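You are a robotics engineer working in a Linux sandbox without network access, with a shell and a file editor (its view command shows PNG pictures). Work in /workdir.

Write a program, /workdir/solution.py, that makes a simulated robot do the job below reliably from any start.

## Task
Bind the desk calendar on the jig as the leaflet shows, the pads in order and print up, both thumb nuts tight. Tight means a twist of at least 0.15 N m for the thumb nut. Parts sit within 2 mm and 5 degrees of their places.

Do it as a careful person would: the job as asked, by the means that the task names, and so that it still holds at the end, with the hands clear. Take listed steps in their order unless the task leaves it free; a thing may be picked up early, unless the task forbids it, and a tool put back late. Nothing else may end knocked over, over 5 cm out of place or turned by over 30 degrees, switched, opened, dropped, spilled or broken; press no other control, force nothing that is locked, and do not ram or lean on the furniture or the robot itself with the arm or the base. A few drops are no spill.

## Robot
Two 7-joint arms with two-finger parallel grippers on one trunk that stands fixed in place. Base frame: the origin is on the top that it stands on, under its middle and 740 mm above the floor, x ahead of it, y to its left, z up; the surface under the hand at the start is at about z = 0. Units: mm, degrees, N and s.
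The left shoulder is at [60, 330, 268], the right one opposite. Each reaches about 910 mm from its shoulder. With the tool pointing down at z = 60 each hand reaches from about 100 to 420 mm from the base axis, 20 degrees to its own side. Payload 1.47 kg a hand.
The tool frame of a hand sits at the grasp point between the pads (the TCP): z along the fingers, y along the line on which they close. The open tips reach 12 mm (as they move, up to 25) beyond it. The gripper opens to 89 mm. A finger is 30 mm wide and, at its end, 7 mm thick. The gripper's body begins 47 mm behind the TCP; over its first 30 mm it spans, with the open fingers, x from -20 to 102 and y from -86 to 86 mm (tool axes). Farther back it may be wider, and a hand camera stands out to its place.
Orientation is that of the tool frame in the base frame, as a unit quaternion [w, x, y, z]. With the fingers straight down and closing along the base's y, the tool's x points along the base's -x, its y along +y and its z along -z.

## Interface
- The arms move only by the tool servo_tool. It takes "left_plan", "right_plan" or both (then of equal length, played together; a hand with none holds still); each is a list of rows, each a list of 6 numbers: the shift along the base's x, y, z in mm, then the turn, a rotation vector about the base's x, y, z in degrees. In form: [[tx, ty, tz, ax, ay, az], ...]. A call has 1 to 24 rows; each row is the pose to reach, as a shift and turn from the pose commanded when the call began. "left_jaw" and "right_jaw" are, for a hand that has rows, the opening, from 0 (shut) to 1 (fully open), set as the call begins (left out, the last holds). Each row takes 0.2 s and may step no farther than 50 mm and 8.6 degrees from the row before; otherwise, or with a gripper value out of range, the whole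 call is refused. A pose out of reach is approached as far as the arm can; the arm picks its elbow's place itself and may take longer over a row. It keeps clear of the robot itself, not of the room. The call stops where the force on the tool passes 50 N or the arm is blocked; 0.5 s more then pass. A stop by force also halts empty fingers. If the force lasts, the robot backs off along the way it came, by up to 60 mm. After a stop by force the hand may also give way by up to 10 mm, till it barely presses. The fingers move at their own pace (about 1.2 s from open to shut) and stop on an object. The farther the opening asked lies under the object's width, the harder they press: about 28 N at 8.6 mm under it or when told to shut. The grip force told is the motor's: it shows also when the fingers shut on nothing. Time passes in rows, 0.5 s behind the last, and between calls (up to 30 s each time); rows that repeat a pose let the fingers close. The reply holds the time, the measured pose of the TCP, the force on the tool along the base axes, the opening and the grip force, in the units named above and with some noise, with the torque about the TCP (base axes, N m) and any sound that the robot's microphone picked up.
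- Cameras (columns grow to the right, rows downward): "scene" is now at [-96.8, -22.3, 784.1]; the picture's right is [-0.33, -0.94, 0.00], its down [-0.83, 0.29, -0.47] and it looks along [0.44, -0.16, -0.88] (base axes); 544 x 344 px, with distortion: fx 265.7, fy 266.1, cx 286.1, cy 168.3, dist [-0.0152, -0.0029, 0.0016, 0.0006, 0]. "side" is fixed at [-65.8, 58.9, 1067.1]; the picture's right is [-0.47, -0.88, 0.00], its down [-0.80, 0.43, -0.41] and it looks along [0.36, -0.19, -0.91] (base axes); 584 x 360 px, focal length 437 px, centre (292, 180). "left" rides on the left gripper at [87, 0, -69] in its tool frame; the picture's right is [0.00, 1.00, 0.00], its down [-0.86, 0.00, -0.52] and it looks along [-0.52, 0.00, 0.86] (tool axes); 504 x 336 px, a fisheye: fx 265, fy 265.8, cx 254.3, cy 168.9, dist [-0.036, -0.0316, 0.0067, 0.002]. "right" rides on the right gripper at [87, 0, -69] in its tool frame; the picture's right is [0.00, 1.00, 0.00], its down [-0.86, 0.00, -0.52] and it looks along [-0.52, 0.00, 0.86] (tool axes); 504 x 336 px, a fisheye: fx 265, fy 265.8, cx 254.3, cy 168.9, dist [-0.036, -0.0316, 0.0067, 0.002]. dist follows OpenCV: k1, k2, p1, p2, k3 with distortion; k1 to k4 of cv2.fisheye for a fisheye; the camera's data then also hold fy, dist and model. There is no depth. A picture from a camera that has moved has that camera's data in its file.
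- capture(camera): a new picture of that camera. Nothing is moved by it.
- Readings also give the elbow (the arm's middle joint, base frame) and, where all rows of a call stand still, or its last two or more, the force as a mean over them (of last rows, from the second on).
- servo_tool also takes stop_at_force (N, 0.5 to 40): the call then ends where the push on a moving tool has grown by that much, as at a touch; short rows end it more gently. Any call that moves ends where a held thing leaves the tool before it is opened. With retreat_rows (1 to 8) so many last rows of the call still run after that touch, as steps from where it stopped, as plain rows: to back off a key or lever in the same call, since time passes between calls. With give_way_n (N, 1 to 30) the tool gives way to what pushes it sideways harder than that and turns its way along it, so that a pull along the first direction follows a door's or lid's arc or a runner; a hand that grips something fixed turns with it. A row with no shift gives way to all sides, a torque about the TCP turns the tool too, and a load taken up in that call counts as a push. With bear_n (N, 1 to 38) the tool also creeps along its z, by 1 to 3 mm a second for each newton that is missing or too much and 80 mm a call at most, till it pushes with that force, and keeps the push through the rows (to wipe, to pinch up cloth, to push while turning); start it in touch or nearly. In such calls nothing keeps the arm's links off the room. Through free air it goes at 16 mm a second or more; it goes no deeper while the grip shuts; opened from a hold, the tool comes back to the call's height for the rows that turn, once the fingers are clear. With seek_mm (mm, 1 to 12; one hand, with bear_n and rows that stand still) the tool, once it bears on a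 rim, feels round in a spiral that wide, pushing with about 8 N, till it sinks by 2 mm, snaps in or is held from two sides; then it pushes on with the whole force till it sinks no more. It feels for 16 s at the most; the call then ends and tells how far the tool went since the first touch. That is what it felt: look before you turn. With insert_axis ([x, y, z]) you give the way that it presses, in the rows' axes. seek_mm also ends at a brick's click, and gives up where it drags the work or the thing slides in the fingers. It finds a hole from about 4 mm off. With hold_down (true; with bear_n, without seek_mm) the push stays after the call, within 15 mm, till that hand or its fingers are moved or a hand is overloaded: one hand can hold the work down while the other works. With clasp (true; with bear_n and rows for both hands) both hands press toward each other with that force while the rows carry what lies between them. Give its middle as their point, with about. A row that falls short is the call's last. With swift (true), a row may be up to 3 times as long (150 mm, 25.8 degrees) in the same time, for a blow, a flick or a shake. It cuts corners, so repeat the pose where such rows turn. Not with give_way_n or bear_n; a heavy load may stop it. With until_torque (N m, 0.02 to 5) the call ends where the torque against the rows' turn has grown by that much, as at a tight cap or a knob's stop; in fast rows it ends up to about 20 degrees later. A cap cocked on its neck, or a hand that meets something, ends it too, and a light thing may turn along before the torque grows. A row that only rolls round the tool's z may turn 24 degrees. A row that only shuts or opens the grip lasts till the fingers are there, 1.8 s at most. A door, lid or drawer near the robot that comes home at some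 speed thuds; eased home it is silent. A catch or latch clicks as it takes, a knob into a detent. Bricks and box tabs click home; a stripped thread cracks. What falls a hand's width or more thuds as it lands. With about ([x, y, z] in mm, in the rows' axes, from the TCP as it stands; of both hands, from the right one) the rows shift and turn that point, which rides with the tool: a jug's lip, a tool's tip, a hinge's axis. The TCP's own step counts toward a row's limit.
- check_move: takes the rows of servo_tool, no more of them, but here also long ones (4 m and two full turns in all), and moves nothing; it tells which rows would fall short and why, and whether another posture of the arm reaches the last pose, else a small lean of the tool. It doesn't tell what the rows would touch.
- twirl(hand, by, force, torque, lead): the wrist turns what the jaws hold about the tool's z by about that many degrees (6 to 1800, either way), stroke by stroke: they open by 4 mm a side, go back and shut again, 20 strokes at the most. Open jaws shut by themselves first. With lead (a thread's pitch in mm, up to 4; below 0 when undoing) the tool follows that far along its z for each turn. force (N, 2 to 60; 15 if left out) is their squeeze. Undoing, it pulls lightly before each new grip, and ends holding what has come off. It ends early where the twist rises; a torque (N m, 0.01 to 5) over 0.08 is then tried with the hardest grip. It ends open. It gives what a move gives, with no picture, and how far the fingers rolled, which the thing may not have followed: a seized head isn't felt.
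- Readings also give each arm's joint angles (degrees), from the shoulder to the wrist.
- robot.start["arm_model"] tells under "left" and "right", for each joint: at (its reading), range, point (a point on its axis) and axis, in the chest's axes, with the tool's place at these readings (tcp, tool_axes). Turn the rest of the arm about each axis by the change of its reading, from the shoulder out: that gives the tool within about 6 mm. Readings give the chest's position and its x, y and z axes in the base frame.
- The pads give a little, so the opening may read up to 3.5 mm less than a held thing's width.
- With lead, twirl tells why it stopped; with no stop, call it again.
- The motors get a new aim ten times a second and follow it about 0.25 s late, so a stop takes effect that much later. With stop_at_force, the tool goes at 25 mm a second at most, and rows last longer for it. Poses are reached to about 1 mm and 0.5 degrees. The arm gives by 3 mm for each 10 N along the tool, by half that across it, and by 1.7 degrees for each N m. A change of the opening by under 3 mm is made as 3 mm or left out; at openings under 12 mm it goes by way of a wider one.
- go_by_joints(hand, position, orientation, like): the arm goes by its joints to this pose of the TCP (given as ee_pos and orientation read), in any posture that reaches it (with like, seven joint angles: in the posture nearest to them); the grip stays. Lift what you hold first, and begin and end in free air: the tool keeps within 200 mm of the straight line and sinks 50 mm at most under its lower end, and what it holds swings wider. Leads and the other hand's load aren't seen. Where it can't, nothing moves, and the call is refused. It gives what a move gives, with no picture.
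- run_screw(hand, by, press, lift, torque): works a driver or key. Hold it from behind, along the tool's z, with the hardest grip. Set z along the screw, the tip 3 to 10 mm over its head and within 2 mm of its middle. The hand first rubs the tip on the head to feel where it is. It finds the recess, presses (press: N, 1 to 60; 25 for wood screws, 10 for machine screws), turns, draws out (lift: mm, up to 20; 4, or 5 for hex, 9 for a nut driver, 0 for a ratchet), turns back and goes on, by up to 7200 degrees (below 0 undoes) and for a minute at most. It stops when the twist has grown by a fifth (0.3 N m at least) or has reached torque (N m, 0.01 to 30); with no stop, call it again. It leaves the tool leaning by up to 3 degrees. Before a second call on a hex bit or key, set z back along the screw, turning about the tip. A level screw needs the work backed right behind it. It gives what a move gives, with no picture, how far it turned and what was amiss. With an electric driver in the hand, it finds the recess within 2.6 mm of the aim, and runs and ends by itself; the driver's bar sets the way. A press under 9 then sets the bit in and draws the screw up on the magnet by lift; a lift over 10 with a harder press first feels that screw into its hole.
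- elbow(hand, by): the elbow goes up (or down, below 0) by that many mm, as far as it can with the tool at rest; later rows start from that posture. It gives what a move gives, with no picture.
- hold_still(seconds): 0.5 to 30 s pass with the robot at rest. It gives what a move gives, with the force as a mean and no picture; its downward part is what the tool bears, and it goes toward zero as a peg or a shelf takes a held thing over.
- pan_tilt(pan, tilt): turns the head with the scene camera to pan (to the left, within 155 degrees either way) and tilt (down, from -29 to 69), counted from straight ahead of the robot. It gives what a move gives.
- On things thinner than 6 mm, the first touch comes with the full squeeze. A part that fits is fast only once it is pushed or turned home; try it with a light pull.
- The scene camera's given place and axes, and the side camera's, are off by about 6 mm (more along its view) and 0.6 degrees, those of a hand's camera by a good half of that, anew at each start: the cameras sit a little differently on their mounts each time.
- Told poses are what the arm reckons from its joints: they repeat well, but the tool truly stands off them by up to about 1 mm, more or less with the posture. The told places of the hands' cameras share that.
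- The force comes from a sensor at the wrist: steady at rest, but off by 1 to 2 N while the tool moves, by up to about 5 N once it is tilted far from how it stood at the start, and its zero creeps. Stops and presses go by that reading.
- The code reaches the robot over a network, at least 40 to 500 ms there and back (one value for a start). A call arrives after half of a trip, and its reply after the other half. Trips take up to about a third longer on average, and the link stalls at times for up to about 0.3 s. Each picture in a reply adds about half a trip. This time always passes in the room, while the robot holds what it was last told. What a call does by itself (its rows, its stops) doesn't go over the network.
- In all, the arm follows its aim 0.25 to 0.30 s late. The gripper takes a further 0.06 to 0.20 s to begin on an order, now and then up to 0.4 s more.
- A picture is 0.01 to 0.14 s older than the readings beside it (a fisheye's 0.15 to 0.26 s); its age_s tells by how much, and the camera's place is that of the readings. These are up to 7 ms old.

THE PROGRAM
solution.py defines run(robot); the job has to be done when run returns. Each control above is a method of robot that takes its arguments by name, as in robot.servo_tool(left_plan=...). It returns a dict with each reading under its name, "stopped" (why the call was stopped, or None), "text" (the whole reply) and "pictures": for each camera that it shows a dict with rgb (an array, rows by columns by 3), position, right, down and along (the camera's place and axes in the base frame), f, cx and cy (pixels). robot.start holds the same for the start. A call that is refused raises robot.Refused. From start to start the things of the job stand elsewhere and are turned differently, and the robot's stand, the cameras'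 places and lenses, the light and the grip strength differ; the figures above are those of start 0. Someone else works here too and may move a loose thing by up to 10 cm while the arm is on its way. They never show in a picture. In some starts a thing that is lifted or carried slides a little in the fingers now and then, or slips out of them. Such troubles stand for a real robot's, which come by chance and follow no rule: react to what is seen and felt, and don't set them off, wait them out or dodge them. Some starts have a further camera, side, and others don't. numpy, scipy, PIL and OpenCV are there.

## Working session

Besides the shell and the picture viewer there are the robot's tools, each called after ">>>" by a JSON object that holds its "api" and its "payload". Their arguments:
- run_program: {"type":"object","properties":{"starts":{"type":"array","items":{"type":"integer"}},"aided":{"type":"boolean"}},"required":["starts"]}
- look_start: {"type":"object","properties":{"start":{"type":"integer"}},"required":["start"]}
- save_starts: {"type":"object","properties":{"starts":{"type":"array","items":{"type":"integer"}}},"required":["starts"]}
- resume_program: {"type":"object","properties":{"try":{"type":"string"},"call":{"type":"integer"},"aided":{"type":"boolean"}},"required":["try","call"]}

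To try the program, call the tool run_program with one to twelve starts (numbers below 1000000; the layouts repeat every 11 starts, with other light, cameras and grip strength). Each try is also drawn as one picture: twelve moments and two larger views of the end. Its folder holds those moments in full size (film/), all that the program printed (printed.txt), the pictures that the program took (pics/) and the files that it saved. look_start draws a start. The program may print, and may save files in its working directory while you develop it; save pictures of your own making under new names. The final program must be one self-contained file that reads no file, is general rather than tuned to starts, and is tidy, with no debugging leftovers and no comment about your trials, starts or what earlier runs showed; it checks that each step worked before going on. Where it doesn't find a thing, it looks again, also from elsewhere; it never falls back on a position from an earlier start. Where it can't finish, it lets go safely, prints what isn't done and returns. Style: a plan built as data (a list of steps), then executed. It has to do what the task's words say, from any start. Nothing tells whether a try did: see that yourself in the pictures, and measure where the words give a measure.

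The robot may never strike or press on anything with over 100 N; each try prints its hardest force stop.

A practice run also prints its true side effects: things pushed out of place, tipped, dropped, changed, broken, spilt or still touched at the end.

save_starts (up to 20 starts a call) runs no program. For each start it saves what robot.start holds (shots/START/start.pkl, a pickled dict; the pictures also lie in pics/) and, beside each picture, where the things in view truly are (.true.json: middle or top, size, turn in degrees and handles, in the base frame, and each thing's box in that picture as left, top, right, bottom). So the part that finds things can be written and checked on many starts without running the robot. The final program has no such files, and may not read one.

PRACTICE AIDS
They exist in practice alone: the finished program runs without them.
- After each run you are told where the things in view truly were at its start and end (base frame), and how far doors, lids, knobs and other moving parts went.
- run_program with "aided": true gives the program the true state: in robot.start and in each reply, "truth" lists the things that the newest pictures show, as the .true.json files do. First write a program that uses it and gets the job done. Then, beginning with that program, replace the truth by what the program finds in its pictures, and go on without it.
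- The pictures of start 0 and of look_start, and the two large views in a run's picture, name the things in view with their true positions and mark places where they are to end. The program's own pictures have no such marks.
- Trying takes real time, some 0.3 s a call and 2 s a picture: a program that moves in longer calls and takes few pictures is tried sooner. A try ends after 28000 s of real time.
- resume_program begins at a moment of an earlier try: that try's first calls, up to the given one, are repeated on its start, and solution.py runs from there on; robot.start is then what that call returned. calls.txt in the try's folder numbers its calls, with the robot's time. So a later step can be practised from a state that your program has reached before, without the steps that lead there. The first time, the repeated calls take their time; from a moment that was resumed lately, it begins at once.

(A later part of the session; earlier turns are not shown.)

```bash
cd /workdir && cat src/5_hand.py src/6_space.py src/7a_grips.py
```

```text
# ---------------------------------------------------------------- the hands

class Hand:
    """One arm with its gripper and its camera."""

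    def __init__(self, robot, side, reading):
        self.robot, self.side, self.reading = robot, side, reading
        self.arm = Arm(side, reading)
        self.mount = np.zeros(6)
        self.jig = None     # where the jig stands as this hand reckons
        self.part = None    # what it holds
        self.grip = None    # the tool's pose in the frame of that part

    def read(self, name):
        return np.array(self.reading[f"{self.side}_{name}"], float)

    @property
    def pose(self):
        pose = shift(*self.read("ee_pos"))
        pose[:3, :3] = Rotation.from_quat(np.roll(self.read("orientation"), -1)).as_matrix()
        return pose

    @property
    def posture(self):
        return self.read("joint angles")

    @property
    def opening(self):
        return float(self.read("opening"))

    def call(self, control, **arguments):
        """Calls one of the robot's controls, and tells why it was stopped, or None."""
        try:
            reply = getattr(self.robot, control)(**arguments)
        except self.robot.Refused as refusal:
            raise Trouble(f"the robot refused {control}: {refusal}") from None
        self.reading.update(reply)
        if self.slipped:
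            raise Trouble(f"the {self.part.name} slipped out of the fingers")
        return reply.get("stopped")

    @property
    def slipped(self):
        """Whether the fingers have closed past the part that they held."""
        return self.part is not None and self.opening < width_of(self.part.name) - 4.5

    def photograph(self):
        """A new picture. Its place is reckoned from the TCP, so that what it shows and what the
        fingers do share one frame."""
        self.call("capture", camera=self.side)
        picture = self.reading["pictures"][self.side]
        axes = np.array([picture["right"], picture["down"], picture["along"]]).T
        return dict(picture, position=self.read("ee_pos") - axes @ TCP_IN_CAMERA)

    def play(self, rows, opening=None, **stops):
        if opening is not None:
            stops[f"{self.side}_jaw"] = float(np.clip(opening / FULL_OPENING, 0, 1))
        return self.call("servo_tool", **{f"{self.side}_plan": np.round(rows, 3).tolist()}, **stops)

    def slide(self, goal, row=30.0, opening=None, **stops):
        """Goes straight toward goal in rows of this length, and tells what stopped it, or None."""
        while True:
            step = difference(self.pose, goal)
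            count = int(max(np.linalg.norm(step[:3]) / row, np.linalg.norm(step[3:]) / 7)) + 1
            shares = np.arange(1, min(count, 23) + 1) / count
            stopped = self.play(np.outer(np.r_[shares, shares[-1]], step), opening, **stops)
            if stopped or count <= 23:
                return stopped
            if np.abs(difference(self.pose, goal)).sum() > np.abs(step).sum() - 2:
                return "the arm gets no farther"

    def move(self, goal, row=30.0, opening=None, **stops):
        """Goes straight to goal, through what should be free air."""
        stopped = self.slide(goal, row, opening, **stops)
        if stopped or np.abs(difference(self.pose, goal)).max() > 4:
            raise Trouble(f"the {self.side} hand did not get through ({stopped or 'out of reach'})")

    def settle(self, goal, row=10.0):
        """Goes to a goal nearby as exactly as the joints, which stick a little, allow."""
        for _ in range(3):
            self.move(goal, row)
            error = difference(self.pose, goal)
            if np.hypot(*error[:2]) < 0.5 and np.abs(error[2:]).max() < 1:
                return

    def lower(self, depth, row=1.5, force=3.0):
        """Goes down by depth or till something is touched, and tells whether that happened."""
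        return self.slide(shift(z=-depth) @ self.pose, row, stop_at_force=force) is not None

    def ease_down(self, goal, enough, force):
        """Lowers the tool toward goal till it is under the height enough, and tells whether it got
        there. Where it is held up, it eases off and tries beside: the way that it was pushed, and
        in a widening spiral."""
        centre, deepest, tries = goal, np.inf, 0
        self.settle(shift(z=self.pose[2, 3] - goal[2, 3]) @ goal)
        aim, free = goal, self.read("force")
        while tries < 16:
            self.slide(aim, 2.0, stop_at_force=force)
            if self.pose[2, 3] < enough:
                return True
            if self.pose[2, 3] < deepest - 2.5:
                centre, deepest, tries = aim, self.pose[2, 3], 0
            tries += 1
            push = self.read("force") - free
            centre = shift(*np.clip(0.4 * push[:2], -0.8, 0.8)) @ centre if push[2] > 2.5 else centre
            bearing, radius = 2.4 * tries, 0.5 * np.sqrt(tries)
            aim = nudged(centre, radius * np.array([np.cos(bearing), np.sin(bearing), 0, 0, 0, 0.4 * np.sin(tries)]))
            self.slide(shift(z=2 + 0.7 * max(push[2] - 1, 0)) @ self.pose)
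            for _ in range(2):
                self.slide(shift(z=self.pose[2, 3] - aim[2, 3]) @ aim)
        return False

    def rise(self, height, row=25.0):
        """Goes straight up till the TCP is at least this high."""
        if self.pose[2, 3] < height - 5:
            self.move(shift(z=height - self.pose[2, 3]) @ self.pose, row)

    def jaws(self, opening):
        self.play(np.zeros((4 + int(abs(opening - self.opening) / 12), 6)), opening)

    def go(self, posture):
        pose = self.arm.tool_at(posture)
        orientation = np.roll(Rotation.from_matrix(pose[:3, :3]).as_quat(), 1)
        stopped = self.call("go_by_joints", hand=self.side, position=pose[:3, 3].tolist(),
                            orientation=orientation.tolist(), like=np.round(posture, 2).tolist())
        if stopped:
            raise Trouble(f"the {self.side} arm was stopped on its way ({stopped})")

    def load(self):
        """Balls round the held part, in the tool frame."""
        if self.part is None:
            return None
        corners = np.vstack(SHAPES[self.part.name][0])
        low, high = np.r_[corners.min(axis=0)[:2], 0], corners.max(axis=0)
        spans = [np.linspace(a, b, int((b - a) / 22) + 2) for a, b in zip(low, high)]
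        centres = carry(inverse(self.grip), list(itertools.product(*spans)))
        return np.c_[centres, np.full(len(centres), 5.0)]


@dataclass(eq=False)
class Part:
    name: str
    pose: np.ndarray
    grain: float = 0.0      # of the picture that told this pose
    step: tuple = None      # the step of the plan that has bound it, if any

    def update(self, seen):
        """Takes the sighting's pose; of poses that look alike, the one nearest to its own."""
        spin = yaw_of(inverse(seen.pose) @ self.pose)
        self.pose = seen.pose @ turn(z=spin - wrapped(spin, SYMMETRY.get(self.name, 360.0)))
        self.grain = seen.grain

    def boxes(self):
        bodies = SHAPES[self.name][0]
        return [box(self.pose, *zip(body.min(axis=0) * (1, 1, 0), body.max(axis=0))) for body in bodies]


def rack_boxes(card):
    """The piece of pad board, with its two rails, that a card lies on."""
    foot = level(card[0, 3], card[1, 3], 0, yaw_of(card))
    rails = [box(foot, (-47, 47), (y - 6, y + 6), (0, RAIL_HEIGHT)) for y in (-50, 50)]
    return rails + [box(foot, (-47, 47), (-93, 93), (0, 7))]


# ---------------------------------------------------------------- moving about the desk

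class Desk:
    """The robot at its desk: what stands where, and how the arms get about in it."""

    def __init__(self, robot):
        self.robot = robot
        reading = dict(robot.start)
        self.hands = [Hand(robot, side, reading) for side in ("left", "right")]
        self.jig = None
        self.leaflet = None
        self.parts = []
        self.racks = {}
        self.parking = {}

    def other(self, hand):
        return self.hands[hand is self.hands[0]]

    def loose(self, *names):
        held = [hand.part for hand in self.hands]
        return [part for part in self.parts if part.name in names and not part.step and part not in held]

    def missing(self):
        """The names of the parts that are not on record as often as the plan needs them."""
        needed, known = [name for name, _ in PLAN], [part.name for part in self.parts]
        return [name for name in dict.fromkeys(needed) if known.count(name) < needed.count(name)]

    def stack(self):
        """The height of what is bound so far."""
        return JIG_SIZE[2] + sum(SHEETS[part.name].size[2] for part in self.parts if part.step and part.name in SHEETS)

    def low_boxes(self, skip=None):
        """Boxes round all that lies on the desk but the part skip, and round the desk itself."""
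        return [box(np.eye(4), (-2000, 2000), (-2000, 2000), (-99, -9)), *itertools.chain(*self.racks.values()),
                box(self.jig, (-26, 26), (-85, 85), (0, 30)), box(self.jig, (-10, 10), (-101, 101), (0, 7)),
                *(part_box for part in self.parts if part is not skip for part_box in part.boxes())]

    def ease(self, hand, postures, opening, low, idle=None, load=None):
        """How freely the arm holds these postures: 1 with room to spare, under 0 when it does not.
        idle is the other arm's posture, if not its present one."""
        other = self.other(hand)
        centres, radii = hand.arm.balls(postures, opening, load)
        beyond, sizes = other.arm.balls(other.posture if idle is None else idle, FULL_OPENING)
        robot = np.vstack([np.c_[beyond[0], sizes], MAST_BALLS, HEAD_BALLS])
        link = np.r_[ARM_BALLS[:, 0], np.full(len(radii) - len(ARM_BALLS), 7)]
        shoulder, arm, wrist, tool, forearm = (
            (centres[:, links], radii[links])
            for links in (link <= 2, link >= 2, link >= 5, link == 7, (link == 5) | (link == 6)))
        return min(
            1.0,
            gap_to_boxes(*arm, room_boxes(self.jig)) / 40,
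            gap_to_boxes(*arm, [leaflet_box(self.leaflet)]) / 25,
            gap_between(*arm, robot[:, :3], robot[:, 3]) / 35,
            gap_between(*wrist, *shoulder) / 35,
            gap_to_boxes(*forearm, low) / 30,
            gap_to_boxes(*tool, low) / 7,
            min(hand.arm.comfort(posture) for posture in np.atleast_2d(postures)) / 20)

    def reach(self, hand, poses, opening, low, idle=None, beat=0.0):
        """The ease and the first posture of the best way through these poses, if it beats beat."""
        best = (beat, None)
        gripper = gripper_balls(opening)
        centres = np.array([carry(pose, gripper[:, :3]) for pose in poses])
        most = min(1.0, gap_to_boxes(centres, gripper[:, 3], [*low, leaflet_box(self.leaflet)]) / 7)
        for swivel in (0, -20, 20, -40, 40, -60):
            strain = abs(swivel) / 400
            postures = [hand.arm.solve(poses[0], swivel) if most - strain > best[0] else None]
            if postures[0] is None and swivel == 0:
                break
            for pose in poses[1:]:
                postures.append(None if postures[-1] is None else hand.arm.follow(postures[-1], pose))
            if postures[-1] is not None:
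                ease = self.ease(hand, postures, opening, low, idle) - strain
                best = (ease, postures[0]) if ease > best[0] else best
        return best

    def way_ease(self, hand, start, goal):
        """The ease of the way from one posture to another, as go_by_joints takes it."""
        postures = np.linspace(start, goal, int(np.abs(goal - start).max() / 5) + 3)
        track = (hand.arm.links(postures)[:, 7] @ hand.arm.tool)[:, :3, 3]
        stray = np.linalg.norm(track - np.linspace(track[0], track[-1], len(track)), axis=1).max()
        if stray > 170 or track[:, 2].min() < max(min(track[0, 2], track[-1, 2]), TRAVEL_HEIGHT) - 30:
            return -1.0
        return self.ease(hand, postures[1:], hand.opening, self.low_boxes(hand.part), load=hand.load())

    def travel(self, hand, goal):
        """Takes the arm to this posture, by way of another one where the direct way is tight."""
        hand.rise(TRAVEL_HEIGHT)
        start = hand.posture
        if np.abs(goal - start).max() < 2:
            return
        wanted = 0.8 * min(self.way_ease(hand, end, end) for end in (start, goal))
        ease, route = self.way_ease(hand, start, goal), [goal]
        chance = np.random.default_rng(0)
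        for tried in range(1500):
            if ease >= wanted * (1 - tried / 1500):
                break
            shares = chance.uniform(0.25, 0.75) + chance.uniform(-0.3, 0.3, 7) * (0.3, 1, 0.3, 1, 1, 1, 1)
            via = start + shares * (goal - start) + chance.normal(size=7) * (12, 12, 8, 25, 0, 0, 20)
            via[4:6] = 0, 180 - via[3] - via[1] * np.cos(np.radians(via[2]))
            first = self.way_ease(hand, start, via)
            both = min(first, self.way_ease(hand, via, goal)) if first > ease else -1
            if both > ease:
                ease, route = both, [via, goal]
        if ease < min(wanted, 0.15):
            raise Trouble(f"the {hand.side} arm has no free way")
        for posture in route:
            hand.go(posture)
        hand.call("hold_still", seconds=0.5)

    def parks(self, hand):
        """Postures in which the arm may wait on its own side: two plain ones, and two with the
        shoulder turned out of the other arm's way."""
        if hand in self.parking:
            return self.parking[hand]
        found, room = [], [*room_boxes(self.jig), leaflet_box(self.leaflet)]
        for swivels in ((0, 25), (-135,)):
            roomy = []
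            for bearing in (45, 30, 10, -10):
                foot = level(*hand.arm.shoulder[:2], 0, hand.arm.outward * bearing)
                postures = (hand.arm.solve(foot @ level(330, 0, 230, 180) @ DOWN, swivel) for swivel in swivels)
                roomy += [posture for posture in postures if posture is not None and gap_to_boxes(
                    *hand.arm.balls(posture, FULL_OPENING), room) > 28][:1]
            found += roomy[:1] + roomy[1:][-1:]
        self.parking[hand] = found or [hand.posture]
        return self.parking[hand]

    def park(self, hand, posture=None):
        posture = self.parks(hand)[0] if posture is None else posture
        if np.abs(hand.posture - posture).max() > 15:
            self.travel(hand, posture)


def above(tool):
    """This tool pose, raised to the height for travel."""
    return shift(z=TRAVEL_HEIGHT - tool[2, 3]) @ tool


# ---------------------------------------------------------------- how to take a part

@dataclass
class Choice:
    """One way to take a part to a seat."""
    merit: float
    hand: Hand
    grip: np.ndarray        # the tool's pose in the part's frame
    idle: np.ndarray        # the other arm's posture meanwhile
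    posture: np.ndarray     # the arm's posture above the part


def width_of(name):
    return {"binding post": 2 * POST_RADIUS, "thumb nut": 2 * NUT_RADIUS}.get(name) or SHEETS[name].size[0]


def clear_opening(name):
    return width_of(name) + 15


def grip_at(name, along, height, yaw, tilt):
    """The tool's pose with the middle of its fingertips so far along a line across the part, and
    their lowest corner at this height; a tilt raises the camera's side."""
    tips = shift(along, 0, height + FINGER_WIDTH / 2 * abs(np.sin(np.radians(tilt))))
    return turn(z=yaw) @ tips @ DOWN @ turn(y=tilt) @ shift(z=-tip_depth(width_of(name)))


def grips_of(part, to_bind):
    """The grips on a part as pairs of a strain and the tool's pose in the part's frame: those with
    which it can be bound, or those that only get it out of an awkward place."""
    name, yaws = part.name, range(0, 360, 15)
    if name == "thumb nut":
        ways = [(0, 0)] if to_bind else [(-7, 0), (7, 0), (-5, 15), (6, 12), (-6, -12), (-7, 30), (7, -27)]
        return [(abs(tilt) / 100, grip_at(name, along, 3.5, yaw, tilt)) for along, tilt in ways for yaw in yaws]
    if name == "binding post":
        return [(abs(tilt) / 70, grip_at(name, 5, 30 - abs(tilt) / 8, yaw, tilt))
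                for tilt in (0, 15, 30, -20) for yaw in yaws]
    grips, places = [], (0, -12, 12, -23, 23) if to_bind else (0, -35, 35, -55, 55)
    for yaw, tilt, along in itertools.product((90, -90), (0, 10, 20, 30, 40, -10, -20), places):
        height = -2.5 - 0.05 * abs(tilt) if part.pose[2, 3] > 8 else SHEETS[name].size[2] / 2 - 1.5
        middle = along + FINGER_WIDTH / 2 * np.sign(tilt) * (1 - np.cos(np.radians(tilt)))
        grips.append((abs(tilt) / 80 + abs(along) / 200, grip_at(name, middle, height, yaw, tilt)))
    return grips


def serves(hand):
    """Whether the held part can be bound with this grip: a sheet has to be held near its middle,
    and a nut on the tool's axis."""
    tips = carry(hand.grip, (0, 0, tip_depth(width_of(hand.part.name))))
    if hand.part.name == "thumb nut":
        return np.hypot(*tips[:2]) < 3 and tilt_of(hand.grip) > 175
    return hand.part.name not in SHEETS or abs(tips[1]) < 32


def seats_of(name, slot, stack):
    """The poses in the jig's frame in which this part may go on a stack so high."""
    if name == "binding post":
        return [level(POCKET_X, POCKET_YS[slot], JIG_SIZE[2] - POCKET_DEPTH, yaw) for yaw in range(0, 360, 90)]
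    if name == "thumb nut":
        return [level(POCKET_X, POCKET_YS[slot], stack, yaw) for yaw in range(0, 360, 30)]
    hole_x = SHEETS[name].hole_x
    return [level(POCKET_X - hole_x, 0, stack, yaw) for yaw in ((0,) if hole_x else (0, 180))]


def spare_seats(desk, part):
    """Poses in the jig's frame at the roomiest place on the desk between the arms."""
    things = [*desk.low_boxes(part)[1:], leaflet_box(desk.leaflet)]
    spots = [(x, y, 15.0) for x in range(230, 440, 20) for y in range(-220, 160, 20)]
    x, y, _ = max(spots, key=lambda spot: gap_to_boxes(np.array([[spot]]), 0, things))
    return [inverse(desk.jig) @ level(x, y, 0, yaw) for yaw in range(0, 360, 45)]


def best_seat(desk, hand, part, grip, seats, idle=None, beat=0.0):
    """The ease, the posture above it and the seat that suit this grip best."""
    best, low = (beat, None, None), desk.low_boxes(part)
    for seat in seats:
        tool = hand.jig @ shift(z=10) @ seat @ grip
        poses = [above(tool), tool]
        if part.name == "thumb nut" and seat[2, 3] > JIG_SIZE[2]:
            poses += [tool @ turn(z=roll) for roll in (65, 130, 195)]
        ease, posture = desk.reach(hand, poses, clear_opening(part.name), low, idle, best[0])
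        if posture is not None:
            best = (ease, posture, seat)
    return best


def choose(desk, part, seats, grips, mishaps):
    """The best way to take this part to one of the seats, or None. It shuns the mishaps: hands
    with tool poses at which they failed."""
    options = []
    for hand, (strain, grip) in itertools.product(desk.hands, grips):
        strain += sum(0.4 * np.exp(-(np.linalg.norm(difference(tool, part.pose @ grip)) / 30) ** 2)
                      for culprit, tool in mishaps if culprit is hand)
        for index, idle in enumerate(desk.parks(desk.other(hand))):
            bother = 0.05 * index + (0.05 + abs(idle[2]) / 1000) * (np.abs(desk.other(hand).posture - idle).max() > 15)
            options.append((strain + bother, hand, idle, grip))
    best, low, opening = None, desk.low_boxes(part), clear_opening(part.name)
    for strain, hand, idle, grip in sorted(options, key=lambda option: option[0]):
        beat = LEAST_EASE if best is None else best.merit + strain + 0.03
        if beat >= 1:
            break
        tool = part.pose @ grip
        ease, posture = desk.reach(hand, [above(tool), tool], opening, low, idle, beat)
        if posture is not None:
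            seat_ease, seat_posture, _ = best_seat(desk, hand, part, grip, seats, idle, beat)
            if seat_posture is not None:
                best = Choice(min(ease, seat_ease) - strain, hand, grip, idle, posture)
    return best
```

```bash
cd /workdir && cat src/7b_look.py src/8_job.py src/9_run.py
```

```text
# ---------------------------------------------------------------- looking round

class Lookout:
    """Finds the jig and the parts, and keeps the desk's record of them."""

    def __init__(self, desk):
        self.desk = desk
        self.doubts = []    # places that are worth a closer look

    def view_of(self, picture, mount=(0.0,) * 6):
        balls = [hand.arm.balls(hand.posture, hand.opening) for hand in self.desk.hands]
        centres = np.vstack([MAST_BALLS[:, :3]] + [centres[0] for centres, _ in balls])
        radii = np.concatenate([MAST_BALLS[:, 3]] + [radii for _, radii in balls])
        return View(picture, (centres, radii), self.desk.leaflet, mount)

    def look(self, hand):
        return self.view_of(hand.photograph(), hand.mount)

    def overviews(self):
        """Pictures of the whole desk: those of the start, then new ones with the head turned."""
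        robot = self.desk.robot
        yield from (robot.start["pictures"][name] for name in ("scene", "side") if name in robot.start["pictures"])
        for pan, tilt in ((-15, 58), (10, 62), (-35, 55), (0, 48)):
            robot.pan_tilt(pan=pan, tilt=tilt)
            yield robot.capture(camera="scene")["pictures"]["scene"]

    def find_jig(self):
        desk = self.desk
        for picture in self.overviews():
            view = self.view_of(picture)
            seen = find_flat(view, "jig", 0, (300, 0, 450), 4.0)
            leaflet = None if seen is None else find_leaflet(view, seen.pose)
            if leaflet is not None:
                desk.jig, desk.leaflet = on_desk(seen.pose), leaflet
                return
        raise Trouble("the jig and its leaflet were not found")

    def calibrate(self, hand):
        """Looks at the jig from four sides and two heights, and so learns how the camera sits."""
        desk, sightings = self.desk, []
        desk.park(desk.other(hand))
        x, y = desk.jig[:2, 3]
        bearing = np.degrees(np.arctan2(y - hand.arm.shoulder[1], x - hand.arm.shoulder[0]))
        stops = []
        for roll in (50, 135, 225, 310):
            low = level(x, y, 85, bearing + roll) @ DOWN
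            ways = [desk.reach(hand, [low @ shift(0, aside, -110), low], FULL_OPENING, desk.low_boxes(), beat=0.3)
                    for aside in (70, -70)]
            posture = max(ways, key=lambda way: way[0])[1]
            stops += [] if posture is None else [(posture, low)]
        for posture, low in sorted(stops, key=lambda stop: stop[0][6], reverse=bool(hand.posture[6] > 0)):
            desk.travel(hand, posture)
            views = [self.look(hand)]
            hand.move(low)
            for view in views + [self.look(hand)]:
                seen = find_flat(view, "jig", 0, (x, y, 45))
                sightings += [] if seen is None else [(view, seen.pose)]
        if len(sightings) < 4:
            raise Trouble(f"the {hand.side} camera does not show the jig")
        hand.mount, hand.jig = calibration(sightings)
        if np.abs(hand.mount[3:]).max() > 3:
            raise Trouble(f"the views of the jig by the {hand.side} camera make no sense")
        desk.leaflet = shift(*(hand.jig - desk.jig)[:3, 3]) @ desk.leaflet
        desk.jig = hand.jig
        for view, _ in sightings:
            view.camera = view.told @ small_motion(hand.mount)
        return [view for view, _ in sightings]

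    def look_from(self, x, y, hands):
        """A view of the desk round this point by the first hand that gets there, or None."""
        desk = self.desk
        for hand in hands:
            idle, options = desk.parks(desk.other(hand))[0], []
            for yaw, (height, back) in itertools.product(range(0, 360, 45), ((220, 0), (170, 60))):
                pose = level(x, y, height, yaw) @ shift(-back) @ DOWN
                ease, posture = desk.reach(hand, [pose], hand.opening, desk.low_boxes(), idle, 0.5)
                if posture is not None:
                    options.append((ease - back / 400 - np.abs(posture - hand.posture).max() / 1000, posture))
            if options:
                desk.park(desk.other(hand), idle)
                desk.travel(hand, max(options, key=lambda option: option[0])[1])
                return self.look(hand)
        return None

    def note(self, view, names):
        """Records what the view shows of the parts with these names, and returns those parts."""
        desk, noted = self.desk, []
        view = without(view, [(part.name, part.pose) for part in desk.parts if part.step])
        sightings, doubts = find_brass(view)
        self.doubts += [place for place in doubts if self.on_top(place)]
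        x, y, _ = view.on_level([view.centre - (0, 40)], 0)[0]
        for name in names:
            if name in SHEETS and (view.likeness(name) * view.free > 0.5).sum() > 500:
                known = desk.loose(name)
                z = known[0].pose[2, 3] if known else 0 if name == "header bar" else 10
                region = (*known[0].pose[:2, 3], 130) if known else (x, y, 280)
                seen = find_flat(view, name, z, region, 3.0)
                sightings.append(seen and rested(view, seen))
        sightings = [seen for seen in sightings if seen and self.on_top(seen.pose[:3, 3])]
        for seen in sightings:
            kin = [part for part in desk.loose(seen.name)
                   if all(other is seen or apart(other.pose, part.pose) > 12 for other in sightings)]
            part = min(kin, key=lambda part: apart(part.pose, seen.pose), default=None)
            if seen.name in desk.missing() and (part is None or apart(part.pose, seen.pose) > 12):
                part = Part(seen.name, seen.pose, seen.grain)
                desk.parts.append(part)
            if part is not None:
                if seen.grain < part.grain + 0.1 or apart(part.pose, seen.pose) > 6:
                    part.update(seen)
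                if part.name in SHEETS and abs(part.pose[2, 3] - RAIL_HEIGHT) < 6:
                    desk.racks[part.name] = rack_boxes(part.pose)
                noted.append(part)
        return noted

    def on_top(self, place):
        """Whether this point lies over the desk."""
        x, y, _ = carry(inverse(self.desk.jig), place)
        return place[0] > 40 and x < 400 and -500 < y < 640

    def search(self, views=()):
        """Looks over the desk till all parts are on record: at doubtful places first, then
        wherever most is still unseen."""
        desk, views = self.desk, list(views)
        cells = [(x, y, 0.0) for x in range(110, 700, 50) for y in range(-650, 500, 50)]
        cells = np.array([cell for cell in cells if self.on_top(cell)
                          and gap_to_boxes(np.array([[cell]]) + (0, 0, 20), 0, [leaflet_box(desk.leaflet)]) > 0])
        closeness = np.exp(-(np.linalg.norm(cells[:, None] - cells, axis=2) / 120) ** 2)
        worth = np.exp(-np.linalg.norm(cells - desk.jig[:3, 3], axis=1) / 300)
        visited = []
        for _ in range(45):
            for view in views:
                self.note(view, desk.missing())
                worth *= [0.15 if view.grain(cell) < 1.3 and view.shows(ring(30, 0, *cell[:2])) > 0.9 else 1 for cell in cells]
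            if not desk.missing():
                self.doubts = []
                return
            settled = [(spot, 45) for spot in visited] + [(part.pose[:3, 3], 20 if part.name in BRASS else 110) for part in desk.parts]
            self.doubts = [place for place in self.doubts
                           if all(np.hypot(*(place - other)[:2]) > reach for other, reach in settled)]
            spot = self.doubts[0] if self.doubts else cells[(closeness @ worth * worth ** 0.3).argmax()]
            visited.append(spot)
            worth *= 1 - 0.8 * np.exp(-(np.linalg.norm((cells - spot)[:, :2], axis=1) / 80) ** 2)
            hands = sorted(desk.hands, key=lambda hand: np.hypot(*(hand.pose[:3, 3] - spot)[:2]))
            view = self.look_from(*spot[:2], hands)
            views = [] if view is None else [view]
        raise Trouble("not found: " + ", ".join(desk.missing()))

    def locate(self, hand, part, leeway):
        """Looks at a loose part from close by; it has to be within leeway of where it was."""
        before, view = part.pose, self.look(hand)
        part.grain = np.inf
        if part not in self.note(view, [part.name]):
            seen = fit(view, part.name, part.pose, level_freedom(part.name, part.pose), 4.0)
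            if seen.support < 0.6 or seen.shown < 0.5:
                self.lose(part)
                raise Trouble(f"the {part.name} is no longer where it was")
            part.update(seen)
        if np.abs(difference(before, part.pose)).max() > leeway:
            raise Trouble(f"the {part.name} has been moved")

    def confirm(self, hand, name, seat):
        """Whether the part is seen in its seat, from where the hand is or else from farther up."""
        for again in (False, True):
            view = self.look_from(*hand.jig[:2, 3], [hand]) if again else self.look(hand)
            seen = view and fit(view, name, hand.jig @ seat, (2, 2, 2, 2, 2, 2), 3.0)
            if seen and seen.support > 0.6 and np.abs(difference(hand.jig @ seat, seen.pose)).max() < 4.5:
                return True
        return False

    def lose(self, part):
        self.desk.parts.remove(part)
        self.doubts.insert(0, part.pose[:3, 3])

    def inspect(self, hand):
        """Sees how the held part sits between the fingers, and returns the view."""
        name, view = hand.part.name, self.look(hand)
        seen = fit(view, name, hand.pose @ inverse(hand.grip), HELD_FREEDOM[name if name in BRASS else "sheet"], 4.0)
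        if seen.support < 0.6:
            raise Trouble(f"the {name} is not to be seen between the fingers")
        hand.grip = inverse(seen.pose) @ hand.pose
        return view


HELD_FREEDOM = {"binding post": (2, 2, 1, 2, 2, 8), "thumb nut": (2, 2, 0.5, 1, 1, 0), "sheet": (2, 3, 1.5, 3, 1, 2)}


def on_desk(pose):
    return level(pose[0, 3], pose[1, 3], 0, yaw_of(pose))


def calibration(sightings):
    """The camera's mount and the jig's pose that agree best with these views of the jig."""
    views, poses = zip(*sightings)
    values = np.r_[np.zeros(6), poses[0][:2, 3], yaw_of(poses[0])]
    for reach in (2.0, 1.5):
        edges = [fit(view, "jig", pose, (3, 3, 3, 0.5, 0.5, 1), reach) for view, pose in zip(views, poses)]

        def misses(values):
            jig = level(*values[6:8], 0, values[8])
            return np.concatenate([
                ((view.project(carry(jig, seen.points), view.told @ small_motion(values[:6])) - seen.pixels)
                 * seen.outward).sum(axis=1) for view, seen in zip(views, edges)] + [values[:6] / (10, 10, 10, 1, 1, 1)])

        values = least_squares(misses, least_squares(misses, values).x, loss="cauchy", f_scale=0.5).x
        jig = level(*values[6:8], 0, values[8])
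        poses = [view.camera @ inverse(view.told @ small_motion(values[:6])) @ jig for view in views]
    if np.median(np.abs(misses(values))) > 1.5:
        raise Trouble("the views of the jig do not agree")
    return values[:6], jig


# ---------------------------------------------------------------- the job

class Binder:
    """Carries out the steps of the plan."""

    def __init__(self, robot):
        self.desk = Desk(robot)
        self.eyes = Lookout(self.desk)
        self.mishaps = []

    def to_do(self):
        """The steps of the plan whose part is not in its place yet."""
        done = [part.step for part in self.desk.parts]
        return [step for step in PLAN if step not in done]

    def persist(self, action, *arguments):
        """Tries a step till it has worked."""
        for _ in range(TRIES):
            try:
                return action(*arguments)
            except Trouble as trouble:
                print(f"Trying again: {trouble}.")
                self.recover()
        raise Trouble(f"it failed {TRIES} times")

    def recover(self):
        """Frees the hands after a trouble; what they still hold stays in them."""
        for hand in self.desk.hands:
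            if hand.slipped:
                part, hand.part = hand.part, None
                part.pose = hand.pose @ inverse(hand.grip)
                self.eyes.lose(part)
            if hand.pose[2, 3] < TRAVEL_HEIGHT - 20:
                hand.slide(above(hand.pose), 9.0)

    def prepare(self):
        if self.desk.jig is None:
            self.eyes.find_jig()
        self.eyes.search([view for hand in self.desk.hands if hand.jig is None for view in self.eyes.calibrate(hand)])

    def bind(self, name, slot):
        """One step of the plan. A part that cannot go on as it is held is set down and taken anew."""
        desk = self.desk
        seats = seats_of(name, slot, desk.stack())
        for _ in range(3):
            hand = next((hand for hand in desk.hands if hand.part), None) or self.fetch(name, seats)
            seat = self.bring(hand, seats) if hand.part.name == name and serves(hand) else None
            if seat is not None:
                break
            self.set_aside(hand)
        else:
            raise Trouble(f"no grip on the {name} serves")
        part = hand.part
        {"binding post": self.set_post, "thumb nut": self.screw_on}.get(name, self.thread)(hand, seat)
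        self.release(hand)
        part.pose = desk.jig @ seat
        if not self.eyes.confirm(hand, name, seat):
            self.eyes.lose(part)
            raise Trouble(f"the {name} does not sit in its place")
        part.step = (name, slot)

    def fetch(self, name, seats):
        """Picks up the nearest part of this name, and returns the hand that holds it. Where it
        lies awkwardly, any grip will do that gets it to a better place."""
        desk = self.desk
        self.eyes.search()
        part = min(desk.loose(name), key=lambda part: apart(part.pose, desk.jig @ seats[0]))
        choice = choose(desk, part, seats, grips_of(part, True), self.mishaps)
        if choice is None or choice.merit < (0.5 if name == "thumb nut" else 0.0):
            relay = choose(desk, part, spare_seats(desk, part), grips_of(part, False), self.mishaps)
            choice = relay if relay and (choice is None or relay.merit > choice.merit + 0.1) else choice
        if choice is None:
            self.eyes.lose(part)
            raise Trouble(f"no hand can take the {name}")
        self.mishaps.append((choice.hand, part.pose @ choice.grip))
        self.take(part, choice)
        self.mishaps.pop()
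        return choice.hand

    def take(self, part, choice):
        """Looks at the part twice on the way down to it, grips it and lifts it a little."""
        desk, hand, name = self.desk, choice.hand, part.name
        desk.park(desk.other(hand), choice.idle)
        desk.travel(hand, choice.posture)
        self.eyes.locate(hand, part, 20.0)
        hand.move(shift(z=35) @ part.pose @ choice.grip, 20.0, clear_opening(name))
        self.eyes.locate(hand, part, 10.0)
        tool = part.pose @ choice.grip
        hand.settle(shift(z=25) @ tool)
        if hand.slide(tool, 4.0, stop_at_force=6.0) and hand.pose[2, 3] > tool[2, 3] + 2.5:
            raise Trouble(f"the fingers met something on their way to the {name}")
        hand.jaws(max(0.0, width_of(name) - 9))
        if not -4.5 < hand.opening - width_of(name) < 3:
            hand.jaws(clear_opening(name))
            raise Trouble(f"the fingers did not close on the {name}")
        hand.part, hand.grip = part, inverse(part.pose) @ hand.pose
        hand.move(shift(z=25) @ hand.pose, 6.0)
        self.eyes.inspect(hand)

    def bring(self, hand, seats):
        """Carries the held part to above the seat that suits best, and returns that seat, or None
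        if it can get to none."""
        _, posture, seat = best_seat(self.desk, hand, hand.part, hand.grip, seats)
        if posture is not None:
            self.desk.travel(hand, posture)
            self.eyes.inspect(hand)
        return seat

    def release(self, hand):
        part, hand.part = hand.part, None
        hand.jaws(clear_opening(part.name))
        hand.move(shift(z=45) @ hand.pose, 9.0)

    def set_aside(self, hand):
        """Sets the held part down on a free place of the desk."""
        part, seat = hand.part, self.bring(hand, spare_seats(self.desk, hand.part))
        if seat is None:
            raise Trouble(f"there is no place to set the {part.name} down")
        hand.move(hand.jig @ shift(z=10) @ seat @ hand.grip, 20.0)
        if not hand.lower(18):
            raise Trouble(f"the {part.name} does not meet the desk")
        part.pose = on_desk(hand.pose @ inverse(hand.grip))
        self.release(hand)

    def set_post(self, hand, seat):
        """Stands the post on the jig beside its pocket, to feel the top and to see both at one
        level, then lowers it into the pocket."""
        name = hand.part.name
        beside = shift(0, -20 * np.sign(seat[1, 3]), POCKET_DEPTH) @ seat
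        hand.move(hand.jig @ shift(z=8) @ beside @ hand.grip, 20.0)
        if not hand.lower(16):
            raise Trouble("the post does not meet the jig")
        top, view = hand.pose[2, 3], self.eyes.look(hand)
        post = hand.pose @ inverse(hand.grip)
        jig = fit(without(view, [(name, post)]), "jig", hand.jig, (2, 2, 1, 0.3, 0.3, 0.5), 2.0).pose
        post[2, 3] = jig[2, 3] + JIG_SIZE[2]
        hand.grip = inverse(fit(view, name, post, (2, 2, 0, 1, 1, 5), 2.0).pose) @ hand.pose
        hand.move(shift(z=3) @ hand.pose)
        if not hand.ease_down(jig @ shift(z=-3) @ seat @ hand.grip, top - POCKET_DEPTH + 1.5, 3.0):
            raise Trouble("the post does not go into its pocket")

    def thread(self, hand, seat):
        """Lowers a sheet over both posts, till the fingertips are just above the stack."""
        over = shift(z=POST_TOP - seat[2, 3]) @ seat
        hand.move(hand.jig @ shift(z=12) @ over @ hand.grip, 20.0)
        self.eyes.inspect(hand)
        hand.move(hand.jig @ shift(z=5) @ over @ hand.grip)
        goal = hand.jig @ shift(z=3) @ seat @ hand.grip
        if not hand.ease_down(goal, goal[2, 3] + 2.5, 7.0):
            raise Trouble("the sheet does not go down the posts")

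    def screw_on(self, hand, seat):
        """Sets the nut on its post, starts it under a light push, and spins it down till it is tight."""
        over = shift(z=POST_TOP - seat[2, 3]) @ seat
        hand.move(hand.jig @ shift(z=10) @ over @ hand.grip, 20.0)
        self.eyes.inspect(hand)
        hand.settle(hand.jig @ shift(z=4) @ over @ hand.grip)
        if not hand.lower(14, 1.0, 4.0):
            raise Trouble("the nut does not meet its post")
        for _ in range(3):
            hand.play([(0, 0, 0, 0, 0, -8 * row) for row in range(1, 9)], bear_n=5)
        for _ in range(6):
            stopped = hand.call("twirl", hand=hand.side, by=720, torque=TIGHTENING_TORQUE, lead=THREAD_PITCH)
            self.eyes.inspect(hand)
            if stopped:
                return
        raise Trouble("the nut does not get tight")

    def stand_clear(self):
        for hand in self.desk.hands:
            self.desk.park(hand)


def run(robot):
    binder = Binder(robot)
    try:
        binder.persist(binder.prepare)
        while binder.to_do():
            binder.persist(binder.bind, *binder.to_do()[0])
        print("The calendar is bound.")
    except Trouble as trouble:
        print(f"Not finished ({trouble}). Still to go on the jig: {', '.join(name for name, _ in binder.to_do())}.")
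    binder.stand_clear()
```

```bash
cd /workdir && cat build.sh dev.sh devcommon.py dev_job.py lg.sh vw.py sub.py; ls runs | tail -30; nproc; free -g
```

```text
#!/bin/bash
cd /workdir
cat src/[1-9]*.py > core.py
if [ "$1" = final ]; then cp core.py solution.py; else cat core.py ${1:-dev.py} > solution.py; fi
python3 -c "import ast;ast.parse(open('/workdir/solution.py').read())"
#!/bin/bash
# dev.sh HOOK [RUN STATE]: builds solution.py with the hook, from a saved state if given
cd /workdir
cat devcommon.py > /tmp/hook.py
if [ -n "$2" ]; then python3 - "$2" "$3" >> /tmp/hook.py <<'P'
import pickle,sys,base64,glob
d=glob.glob('runs/'+sys.argv[1]+'*')[0]; label,S=pickle.load(open(d+'/states.pkl','rb'))[int(sys.argv[2])]
print('STATE = pickle.loads(base64.b64decode(%r))'%base64.b64encode(pickle.dumps(S))); print(d,label,'call',S['calls'],file=sys.stderr)
P
fi
cat $1 >> /tmp/hook.py; ./build.sh /tmp/hook.py


# ================================================================ development hook
import pickle, time, traceback, base64, sys
np.set_printoptions(precision=2, suppress=True, linewidth=220)
LOG = open("log.txt", "w")
def log(*a): print(*a, file=LOG); LOG.flush()
def fmt(p): return "(%.1f %.1f %.1f | %.1f %.1f %.1f)" % (*p[:3, 3], *Rotation.from_matrix(p[:3, :3]).as_euler("xyz", degrees=True))
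T0 = time.time()
VIEWS, DESK, STATES, CALLS = [], [], [], [0]
class Counting:
    def __init__(self, robot): self._r = robot; self.start = robot.start; self.Refused = robot.Refused
    def __getattr__(self, name):
        f = getattr(self._r, name)
        def call(**k):
            CALLS[0] += 1
            try: r = f(**k)
            except self.Refused as e: log(CALLS[0], name, "REFUSED", e); raise
            side = k.get("hand") or ("left" if "left_plan" in k else "right" if "right_plan" in k else None)
            if side:
                p = shift(*r[side + "_ee_pos"]); p[:3, :3] = Rotation.from_quat(np.roll(r[side + "_orientation"], -1)).as_matrix()
                rows = k.get(side + "_plan"); rest = {a: b for a, b in k.items() if a not in (side + "_plan", "hand", "position", "orientation", "like")}
                log(CALLS[0], "%.0fs" % r["time"], name[:5], side[0], (len(rows), np.round(rows[-1], 1).tolist()) if rows else "", rest or "", "->", fmt(p @ DOWN), "F", r[side + "_force"], "M", r[side + "_moment"], "o", r[side + "_opening"], r["stopped"] or "")
                extra = [l for l in r["text"].split("\n") if not l.startswith(("left_", "right_", "time", "chest", "head pan"))]
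                if name not in ("go_by_joints", "servo_tool") or r["stopped"] or "sound" in r["text"]: log("    text:", " | ".join(extra)[:400])
            else: log(CALLS[0], name, k, "view", len(VIEWS))
            if r.get("truth"): log("    truth", [(t["name"], t["centre"]) for t in (r["truth"] if isinstance(r["truth"], list) else [])][:0])
            return r
        return call
_view_init = View.__init__
def _init(self, picture, robot_balls, leaflet=None, mount=(0.0,) * 6):
    _view_init(self, picture, robot_balls, leaflet, mount)
    self.number = len(VIEWS)
    VIEWS.append(dict(picture=picture, balls=robot_balls, leaflet=leaflet, mount=np.array(mount), call=CALLS[0], fits=[], parts=[(p.name, p.pose, p.step) for p in DESK[0].parts],
                      hands=[(h.side, h.pose, h.opening, h.jig, h.part and h.part.name, h.grip) for h in DESK[0].hands]))
View.__init__ = _init
_desk_init = Desk.__init__
def _dinit(self, robot):
    _desk_init(self, robot); DESK.append(self)
Desk.__init__ = _dinit
_fit = fit
def fit(view, name, pose, freedom, reach, *a, **k):
    s = _fit(view, name, pose, freedom, reach, *a, **k)
    who = sys._getframe(1).f_code.co_name
    if who not in ("<listcomp>", "find_flat", "find_brass", "calibration"):
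        log("    fit", who, name, fmt(s.pose), "d", difference(pose, s.pose), "shown %.2f sup %.2f open %.2f miss %.2f" % (s.shown, s.support, s.openings, s.miss))
        VIEWS[view.number]["fits"].append((name, s.pose))
    return s
_update = Part.update
def _upd(self, seen):
    _update(self, seen); log("    seen", self.name, fmt(self.pose), "grain %.2f sup %.2f" % (seen.grain, seen.support))
    VIEWS[-1]["fits"].append((self.name, self.pose))
Part.update = _upd
_choose = choose
def choose(desk, part, *a, **k):
    c = _choose(desk, part, *a, **k)
    log("    choose", part.name, fmt(part.pose), c and (c.hand.side, round(c.merit, 2), fmt(part.pose @ c.grip @ DOWN), c.idle.round().tolist()))
    return c
_trouble_init = Trouble.__init__
def _tinit(self, *a): _trouble_init(self, *a); log("!!! TROUBLE", *a)
Trouble.__init__ = _tinit
def state_of(binder):
    d = binder.desk
    return dict(calls=CALLS[0], jig=d.jig, leaflet=d.leaflet, racks=d.racks.copy(), parts=[dict(vars(p)) for p in d.parts],
                hands=[(h.mount, h.jig, d.parts.index(h.part) if h.part in d.parts else None, h.grip) for h in d.hands])
def restore(binder, S):
    d = binder.desk; d.jig, d.leaflet, d.racks = S["jig"], S["leaflet"], S["racks"]; CALLS[0] = S["calls"]
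    d.parts = [Part(**p) for p in S["parts"]]
    for h, (m, j, i, g) in zip(d.hands, S["hands"]): h.mount, h.jig, h.grip, h.part = m, j, g, None if i is None else d.parts[i]
def mark(binder, label):
    log("=====", len(STATES), label, "call", CALLS[0], "cpu %.0f" % time.process_time(), "wall %.0f" % (time.time() - T0)); STATES.append((label, pickle.loads(pickle.dumps(state_of(binder)))))
def marking(method):
    f = getattr(Binder, method)
    def g(self, *a, **k):
        mark(self, (method,) + tuple(x for x in a if isinstance(x, (str, int)) or x is None)); return f(self, *a, **k)
    setattr(Binder, method, g)
for m in ("bind", "set_post", "screw_on", "thread"): marking(m)
def dump():
    pickle.dump(dict(views=VIEWS, mounts={h.side: h.mount for h in DESK[0].hands}, jigs={h.side: h.jig for h in DESK[0].hands}), open("views.pkl", "wb"))
    pickle.dump(STATES, open("states.pkl", "wb"))
STATE = None
_run = run
def run(robot):
    global Binder
    B = Binder
    def make(r):
        b = B(r)
        if STATE: restore(b, STATE)
        return b
    Binder = make
    try: _run(Counting(robot))
    except Exception:
        traceback.print_exc(limit=-3)
    print("calls", CALLS[0], "views", len(VIEWS), "time", DESK[0].hands[0].reading["time"], "cpu", round(time.process_time()))
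    dump()
#!/bin/bash
# lg.sh RUN [grep pattern]
grep -v "^    text: .*\(force on the tool changed\)" runs/$1*/log.txt | sed "s/stop_at_force/sf/; s/servo //; s/stopped in row.*changed by.*/STOP/; s/np.float64//; s/0\.0, 0\.0, 0\.0\]/]/; s/\(_jaw': [0-9]\.[0-9][0-9]\)[0-9]*/\1/" | grep -E "${2:-.}" | cut -c1-${3:-170}
from t1 import *
import glob,sys
from fitdev import show
def load(run):
    D=pickle.load(open(glob.glob(f'runs/{run}*/views.pkl')[0],'rb')); out=[]
    for n,w in enumerate(D['views']):
        p=w['picture']; side=min(w['hands'],key=lambda h:np.linalg.norm(h[1][:3,3]-p['position']))
        v=View(p,w['balls'],w['leaflet'],D['mounts'][side[0]] if p.get('model')=='fisheye' else np.zeros(6)); v.rgb=p['rgb']; v.side=side[0]; v.hand=side; v.n=n; v.jig=D['jigs'][side[0]]; v.fits=w['fits']; v.parts=w['parts']; out.append(v)
    return out
def paint(v,fits,k=2,box=None,col=(0,255,255)):
    im=cv2.resize(v.rgb,None,fx=k,fy=k,interpolation=cv2.INTER_CUBIC)
    for name,pose in fits:
        for u in v.project(carry(pose,outline(v,name,pose)[0])): cv2.circle(im,tuple(np.round((u+.5)*k-.5).astype(int).tolist()),0 if k<3 else 1,col,-1)
    if box: im=im[int(box[1]*k):int(box[3]*k),int(box[0]*k):int(box[2]*k)].copy()
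    cv2.putText(im,str(v.n),(3,16),0,.6,(255,255,255),2); return im
if __name__=='__main__':
    V=load(sys.argv[1]); k=float(sys.argv[2]); box=[int(a) for a in sys.argv[3].split(',')] if sys.argv[3]!='-' else None
    show([paint(V[int(n)],V[int(n)].fits,k,box) for n in sys.argv[4:]],1560)
def sub(path, a, b):
    path='/workdir/'+path
    s=open(path).read(); assert s.count(a)==1,(path,a,s.count(a)); open(path,'w').write(s.replace(a,b))
def between(path, a, b, new):
    """replace from the start of a up to (not including) b; b None = end of file"""
    path='/workdir/'+path
    s=open(path).read(); assert s.count(a)==1,(path,a,s.count(a)); i=s.index(a); j=len(s) if b is None else s.index(b,i+1)
    open(path,'w').write(s[:i]+new+s[j:])
002_start0
003_start0
004_start0
005_start0
007_start14
008_start14
009_start12
009_start13
009_start16
009_start18
009_start21
010_start0
011_start0
012_start0
013_start0
014_start0
015_start0
016_start0
017_start0
017_start1
017_start2
018_start111
018_start113
018_start114
018_start115
018_start116
018_start117
018_start118
018_start119
018_start120
2
               total        used        free      shared  buff/cache   available
Mem:               3           0           3           0           0           3
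Swap:              0           0           0
```

```bash
cd /workdir && for r in 114 115 116 119; do echo == $r; grep -B4 -A3 "REFUSED" runs/018_start$r/log.txt | cut -c1-330 | head -24; done
```

```text
== 114
    fit rested pink pad (532.8 239.9 17.2 | 0.0 0.0 -1.6) d [-0.1  -1.21  0.24  0.    0.   -0.23] shown 0.79 sup 1.00 open 1.00 miss 0.34
    seen pink pad (532.8 239.9 17.2 | 0.0 0.0 -1.6) grain 1.14 sup 1.00
===== 0 ('bind', 'binding post', 0) call 78 cpu 52 wall 382
    choose binding post (174.2 -165.8 -0.1 | 0.0 0.0 21.6) ('left', np.float64(0.94), '(170.1 -168.8 54.7 | 0.0 -0.0 -143.4)', [-30.0, -28.0, 0.0, 143.0, -0.0, 65.0, -0.0])
79 go_by_joints REFUSED it found no way there; nothing moved
!!! TROUBLE the robot refused go_by_joints: it found no way there; nothing moved
===== 1 ('bind', 'binding post', 0) call 79 cpu 53 wall 386
    choose binding post (174.2 -165.8 -0.1 | 0.0 0.0 21.6) ('left', np.float64(0.89), '(179.1 -165.2 54.7 | 0.0 0.0 6.6)', [-30.0, -28.0, 0.0, 143.0, -0.0, 65.0, -0.0])
== 115
    fit confirm back board (282.3 -175.5 31.9 | -1.3 -0.1 0.6) d [ 0.12 -0.66  1.86 -1.26 -0.1   0.52] shown 1.00 sup 0.76 open 0.66 miss 0.58
===== 6 ('bind', 'orange pad', None) call 149 cpu 59 wall 695
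    choose orange pad (177.0 248.7 17.1 | 0.0 0.0 -0.3) ('right', np.float64(0.06), '(176.8 221.8 37.9 | -0.0 10.0 -90.3)', [-19.0, -31.0, 25.0, 142.0, 14.0, 66.0, -12.0])
150 305s servo r (4, [0.0, 0.0, 50.4, 0.0, 0.0, 0.0])  -> (282.3 -174.1 150.2 | 0.1 -0.9 90.3) F [-0.2, 0.2, -0.1] M [-0.02, -0.03, -0.01] o 71.3 
151 go_by_joints REFUSED it found no way there; nothing moved
!!! TROUBLE the robot refused go_by_joints: it found no way there; nothing moved
===== 7 ('bind', 'orange pad', None) call 151 cpu 81 wall 751
    choose orange pad (177.0 248.7 17.1 | 0.0 0.0 -0.3) ('right', np.float64(0.06), '(176.9 240.5 39.0 | 0.0 -20.0 89.7)', [-19.0, -31.0, 25.0, 142.0, 14.0, 66.0, -12.0])
--
===== 20 ('bind', 'thumb nut', 0) call 330 cpu 119 wall 1463
331 629s go_by l   -> (310.2 -199.5 219.6 | 0.1 0.1 -0.1) F [-0.2, 0.6, -1.0] M [-0.09, -0.01, -0.01] o 38.0 
332 hold_still {'seconds': 0.5} view 76
333 capture {'camera': 'left'} view 76
334 go_by_joints REFUSED it found no way there; nothing moved
!!! TROUBLE the robot refused go_by_joints: it found no way there; nothing moved
===== 21 ('bind', 'thumb nut', 0) call 334 cpu 120 wall 1471
335 632s go_by l   -> (309.7 -199.8 219.9 | 0.1 0.2 -0.1) F [-0.1, 0.6, -0.9] M [-0.09, 0.0, -0.01] o 38.0 
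== 116
424 hold_still {'seconds': 0.5} view 97
425 capture {'camera': 'left'} view 97
426 648s go_by l   -> (384.3 272.4 229.6 | 0.0 -0.2 170.1) F [0.1, 0.6, 0.0] M [-0.09, 0.01, 0.0] o 45.9 
427 hold_still {'seconds': 0.5} view 98
428 go_by_joints REFUSED it found no way there; nothing moved
!!! TROUBLE the robot refused go_by_joints: it found no way there; nothing moved
===== 18 ('bind', 'green cover', None) call 428 cpu 95 wall 1388
429 651s go_by r   -> (310.0 -199.5 220.2 | 0.0 -0.3 -134.8) F [-0.2, 0.4, 0.2] M [-0.04, -0.04, 0.0] o 71.1 
--
493 hold_still {'seconds': 0.5} view 113
494 capture {'camera': 'left'} view 113
495 750s go_by l   -> (385.0 273.0 230.4 | 0.1 0.0 170.1) F [0.0, 0.8, -0.2] M [-0.11, -0.01, 0.0] o 45.9 
496 hold_still {'seconds': 0.5} view 114
497 go_by_joints REFUSED it found no way there; nothing moved
!!! TROUBLE the robot refused go_by_joints: it found no way there; nothing moved
===== 19 ('bind', 'green cover', None) call 497 cpu 112 wall 1569
498 754s go_by r   -> (309.4 -199.9 219.7 | 0.1 -0.0 -135.0) F [-0.1, 0.2, 0.2] M [-0.04, -0.02, 0.01] o 71.1 
--
577 capture {'camera': 'left'} view 133
578 885s go_by l   -> (433.5 230.0 186.6 | -2.1 -3.0 106.2) F [-0.1, 0.9, -0.1] M [-0.12, -0.02, -0.02] o 45.9 
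579 886s go_by l   -> (385.5 272.6 229.8 | -0.3 0.3 170.1) F [0.0, 0.9, 0.1] M [-0.13, -0.01, -0.02] o 45.9 
580 hold_still {'seconds': 0.5} view 134
581 go_by_joints REFUSED it found no way there; nothing moved
!!! TROUBLE the robot refused go_by_joints: it found no way there; nothing moved
== 119
179 303s go_by r   -> (510.0 -409.3 169.6 | -0.1 0.2 90.0) F [0.0, -0.2, 0.0] M [0.03, 0.01, 0.0] o 70.9 
180 hold_still {'seconds': 0.5} view 44
181 capture {'camera': 'right'} view 44
    seen thumb nut (541.9 -309.0 -0.0 | 0.0 0.0 0.0) grain 1.15 sup 1.00
182 go_by_joints REFUSED it found no way there; nothing moved
!!! TROUBLE the robot refused go_by_joints: it found no way there; nothing moved
===== 9 ('bind', 'orange pad', None) call 182 cpu 67 wall 742
183 308s go_by r   -> (309.4 -150.0 219.8 | 0.1 0.3 -180.0) F [0.2, -0.2, 0.1] M [0.03, 0.02, 0.0] o 70.9 
```

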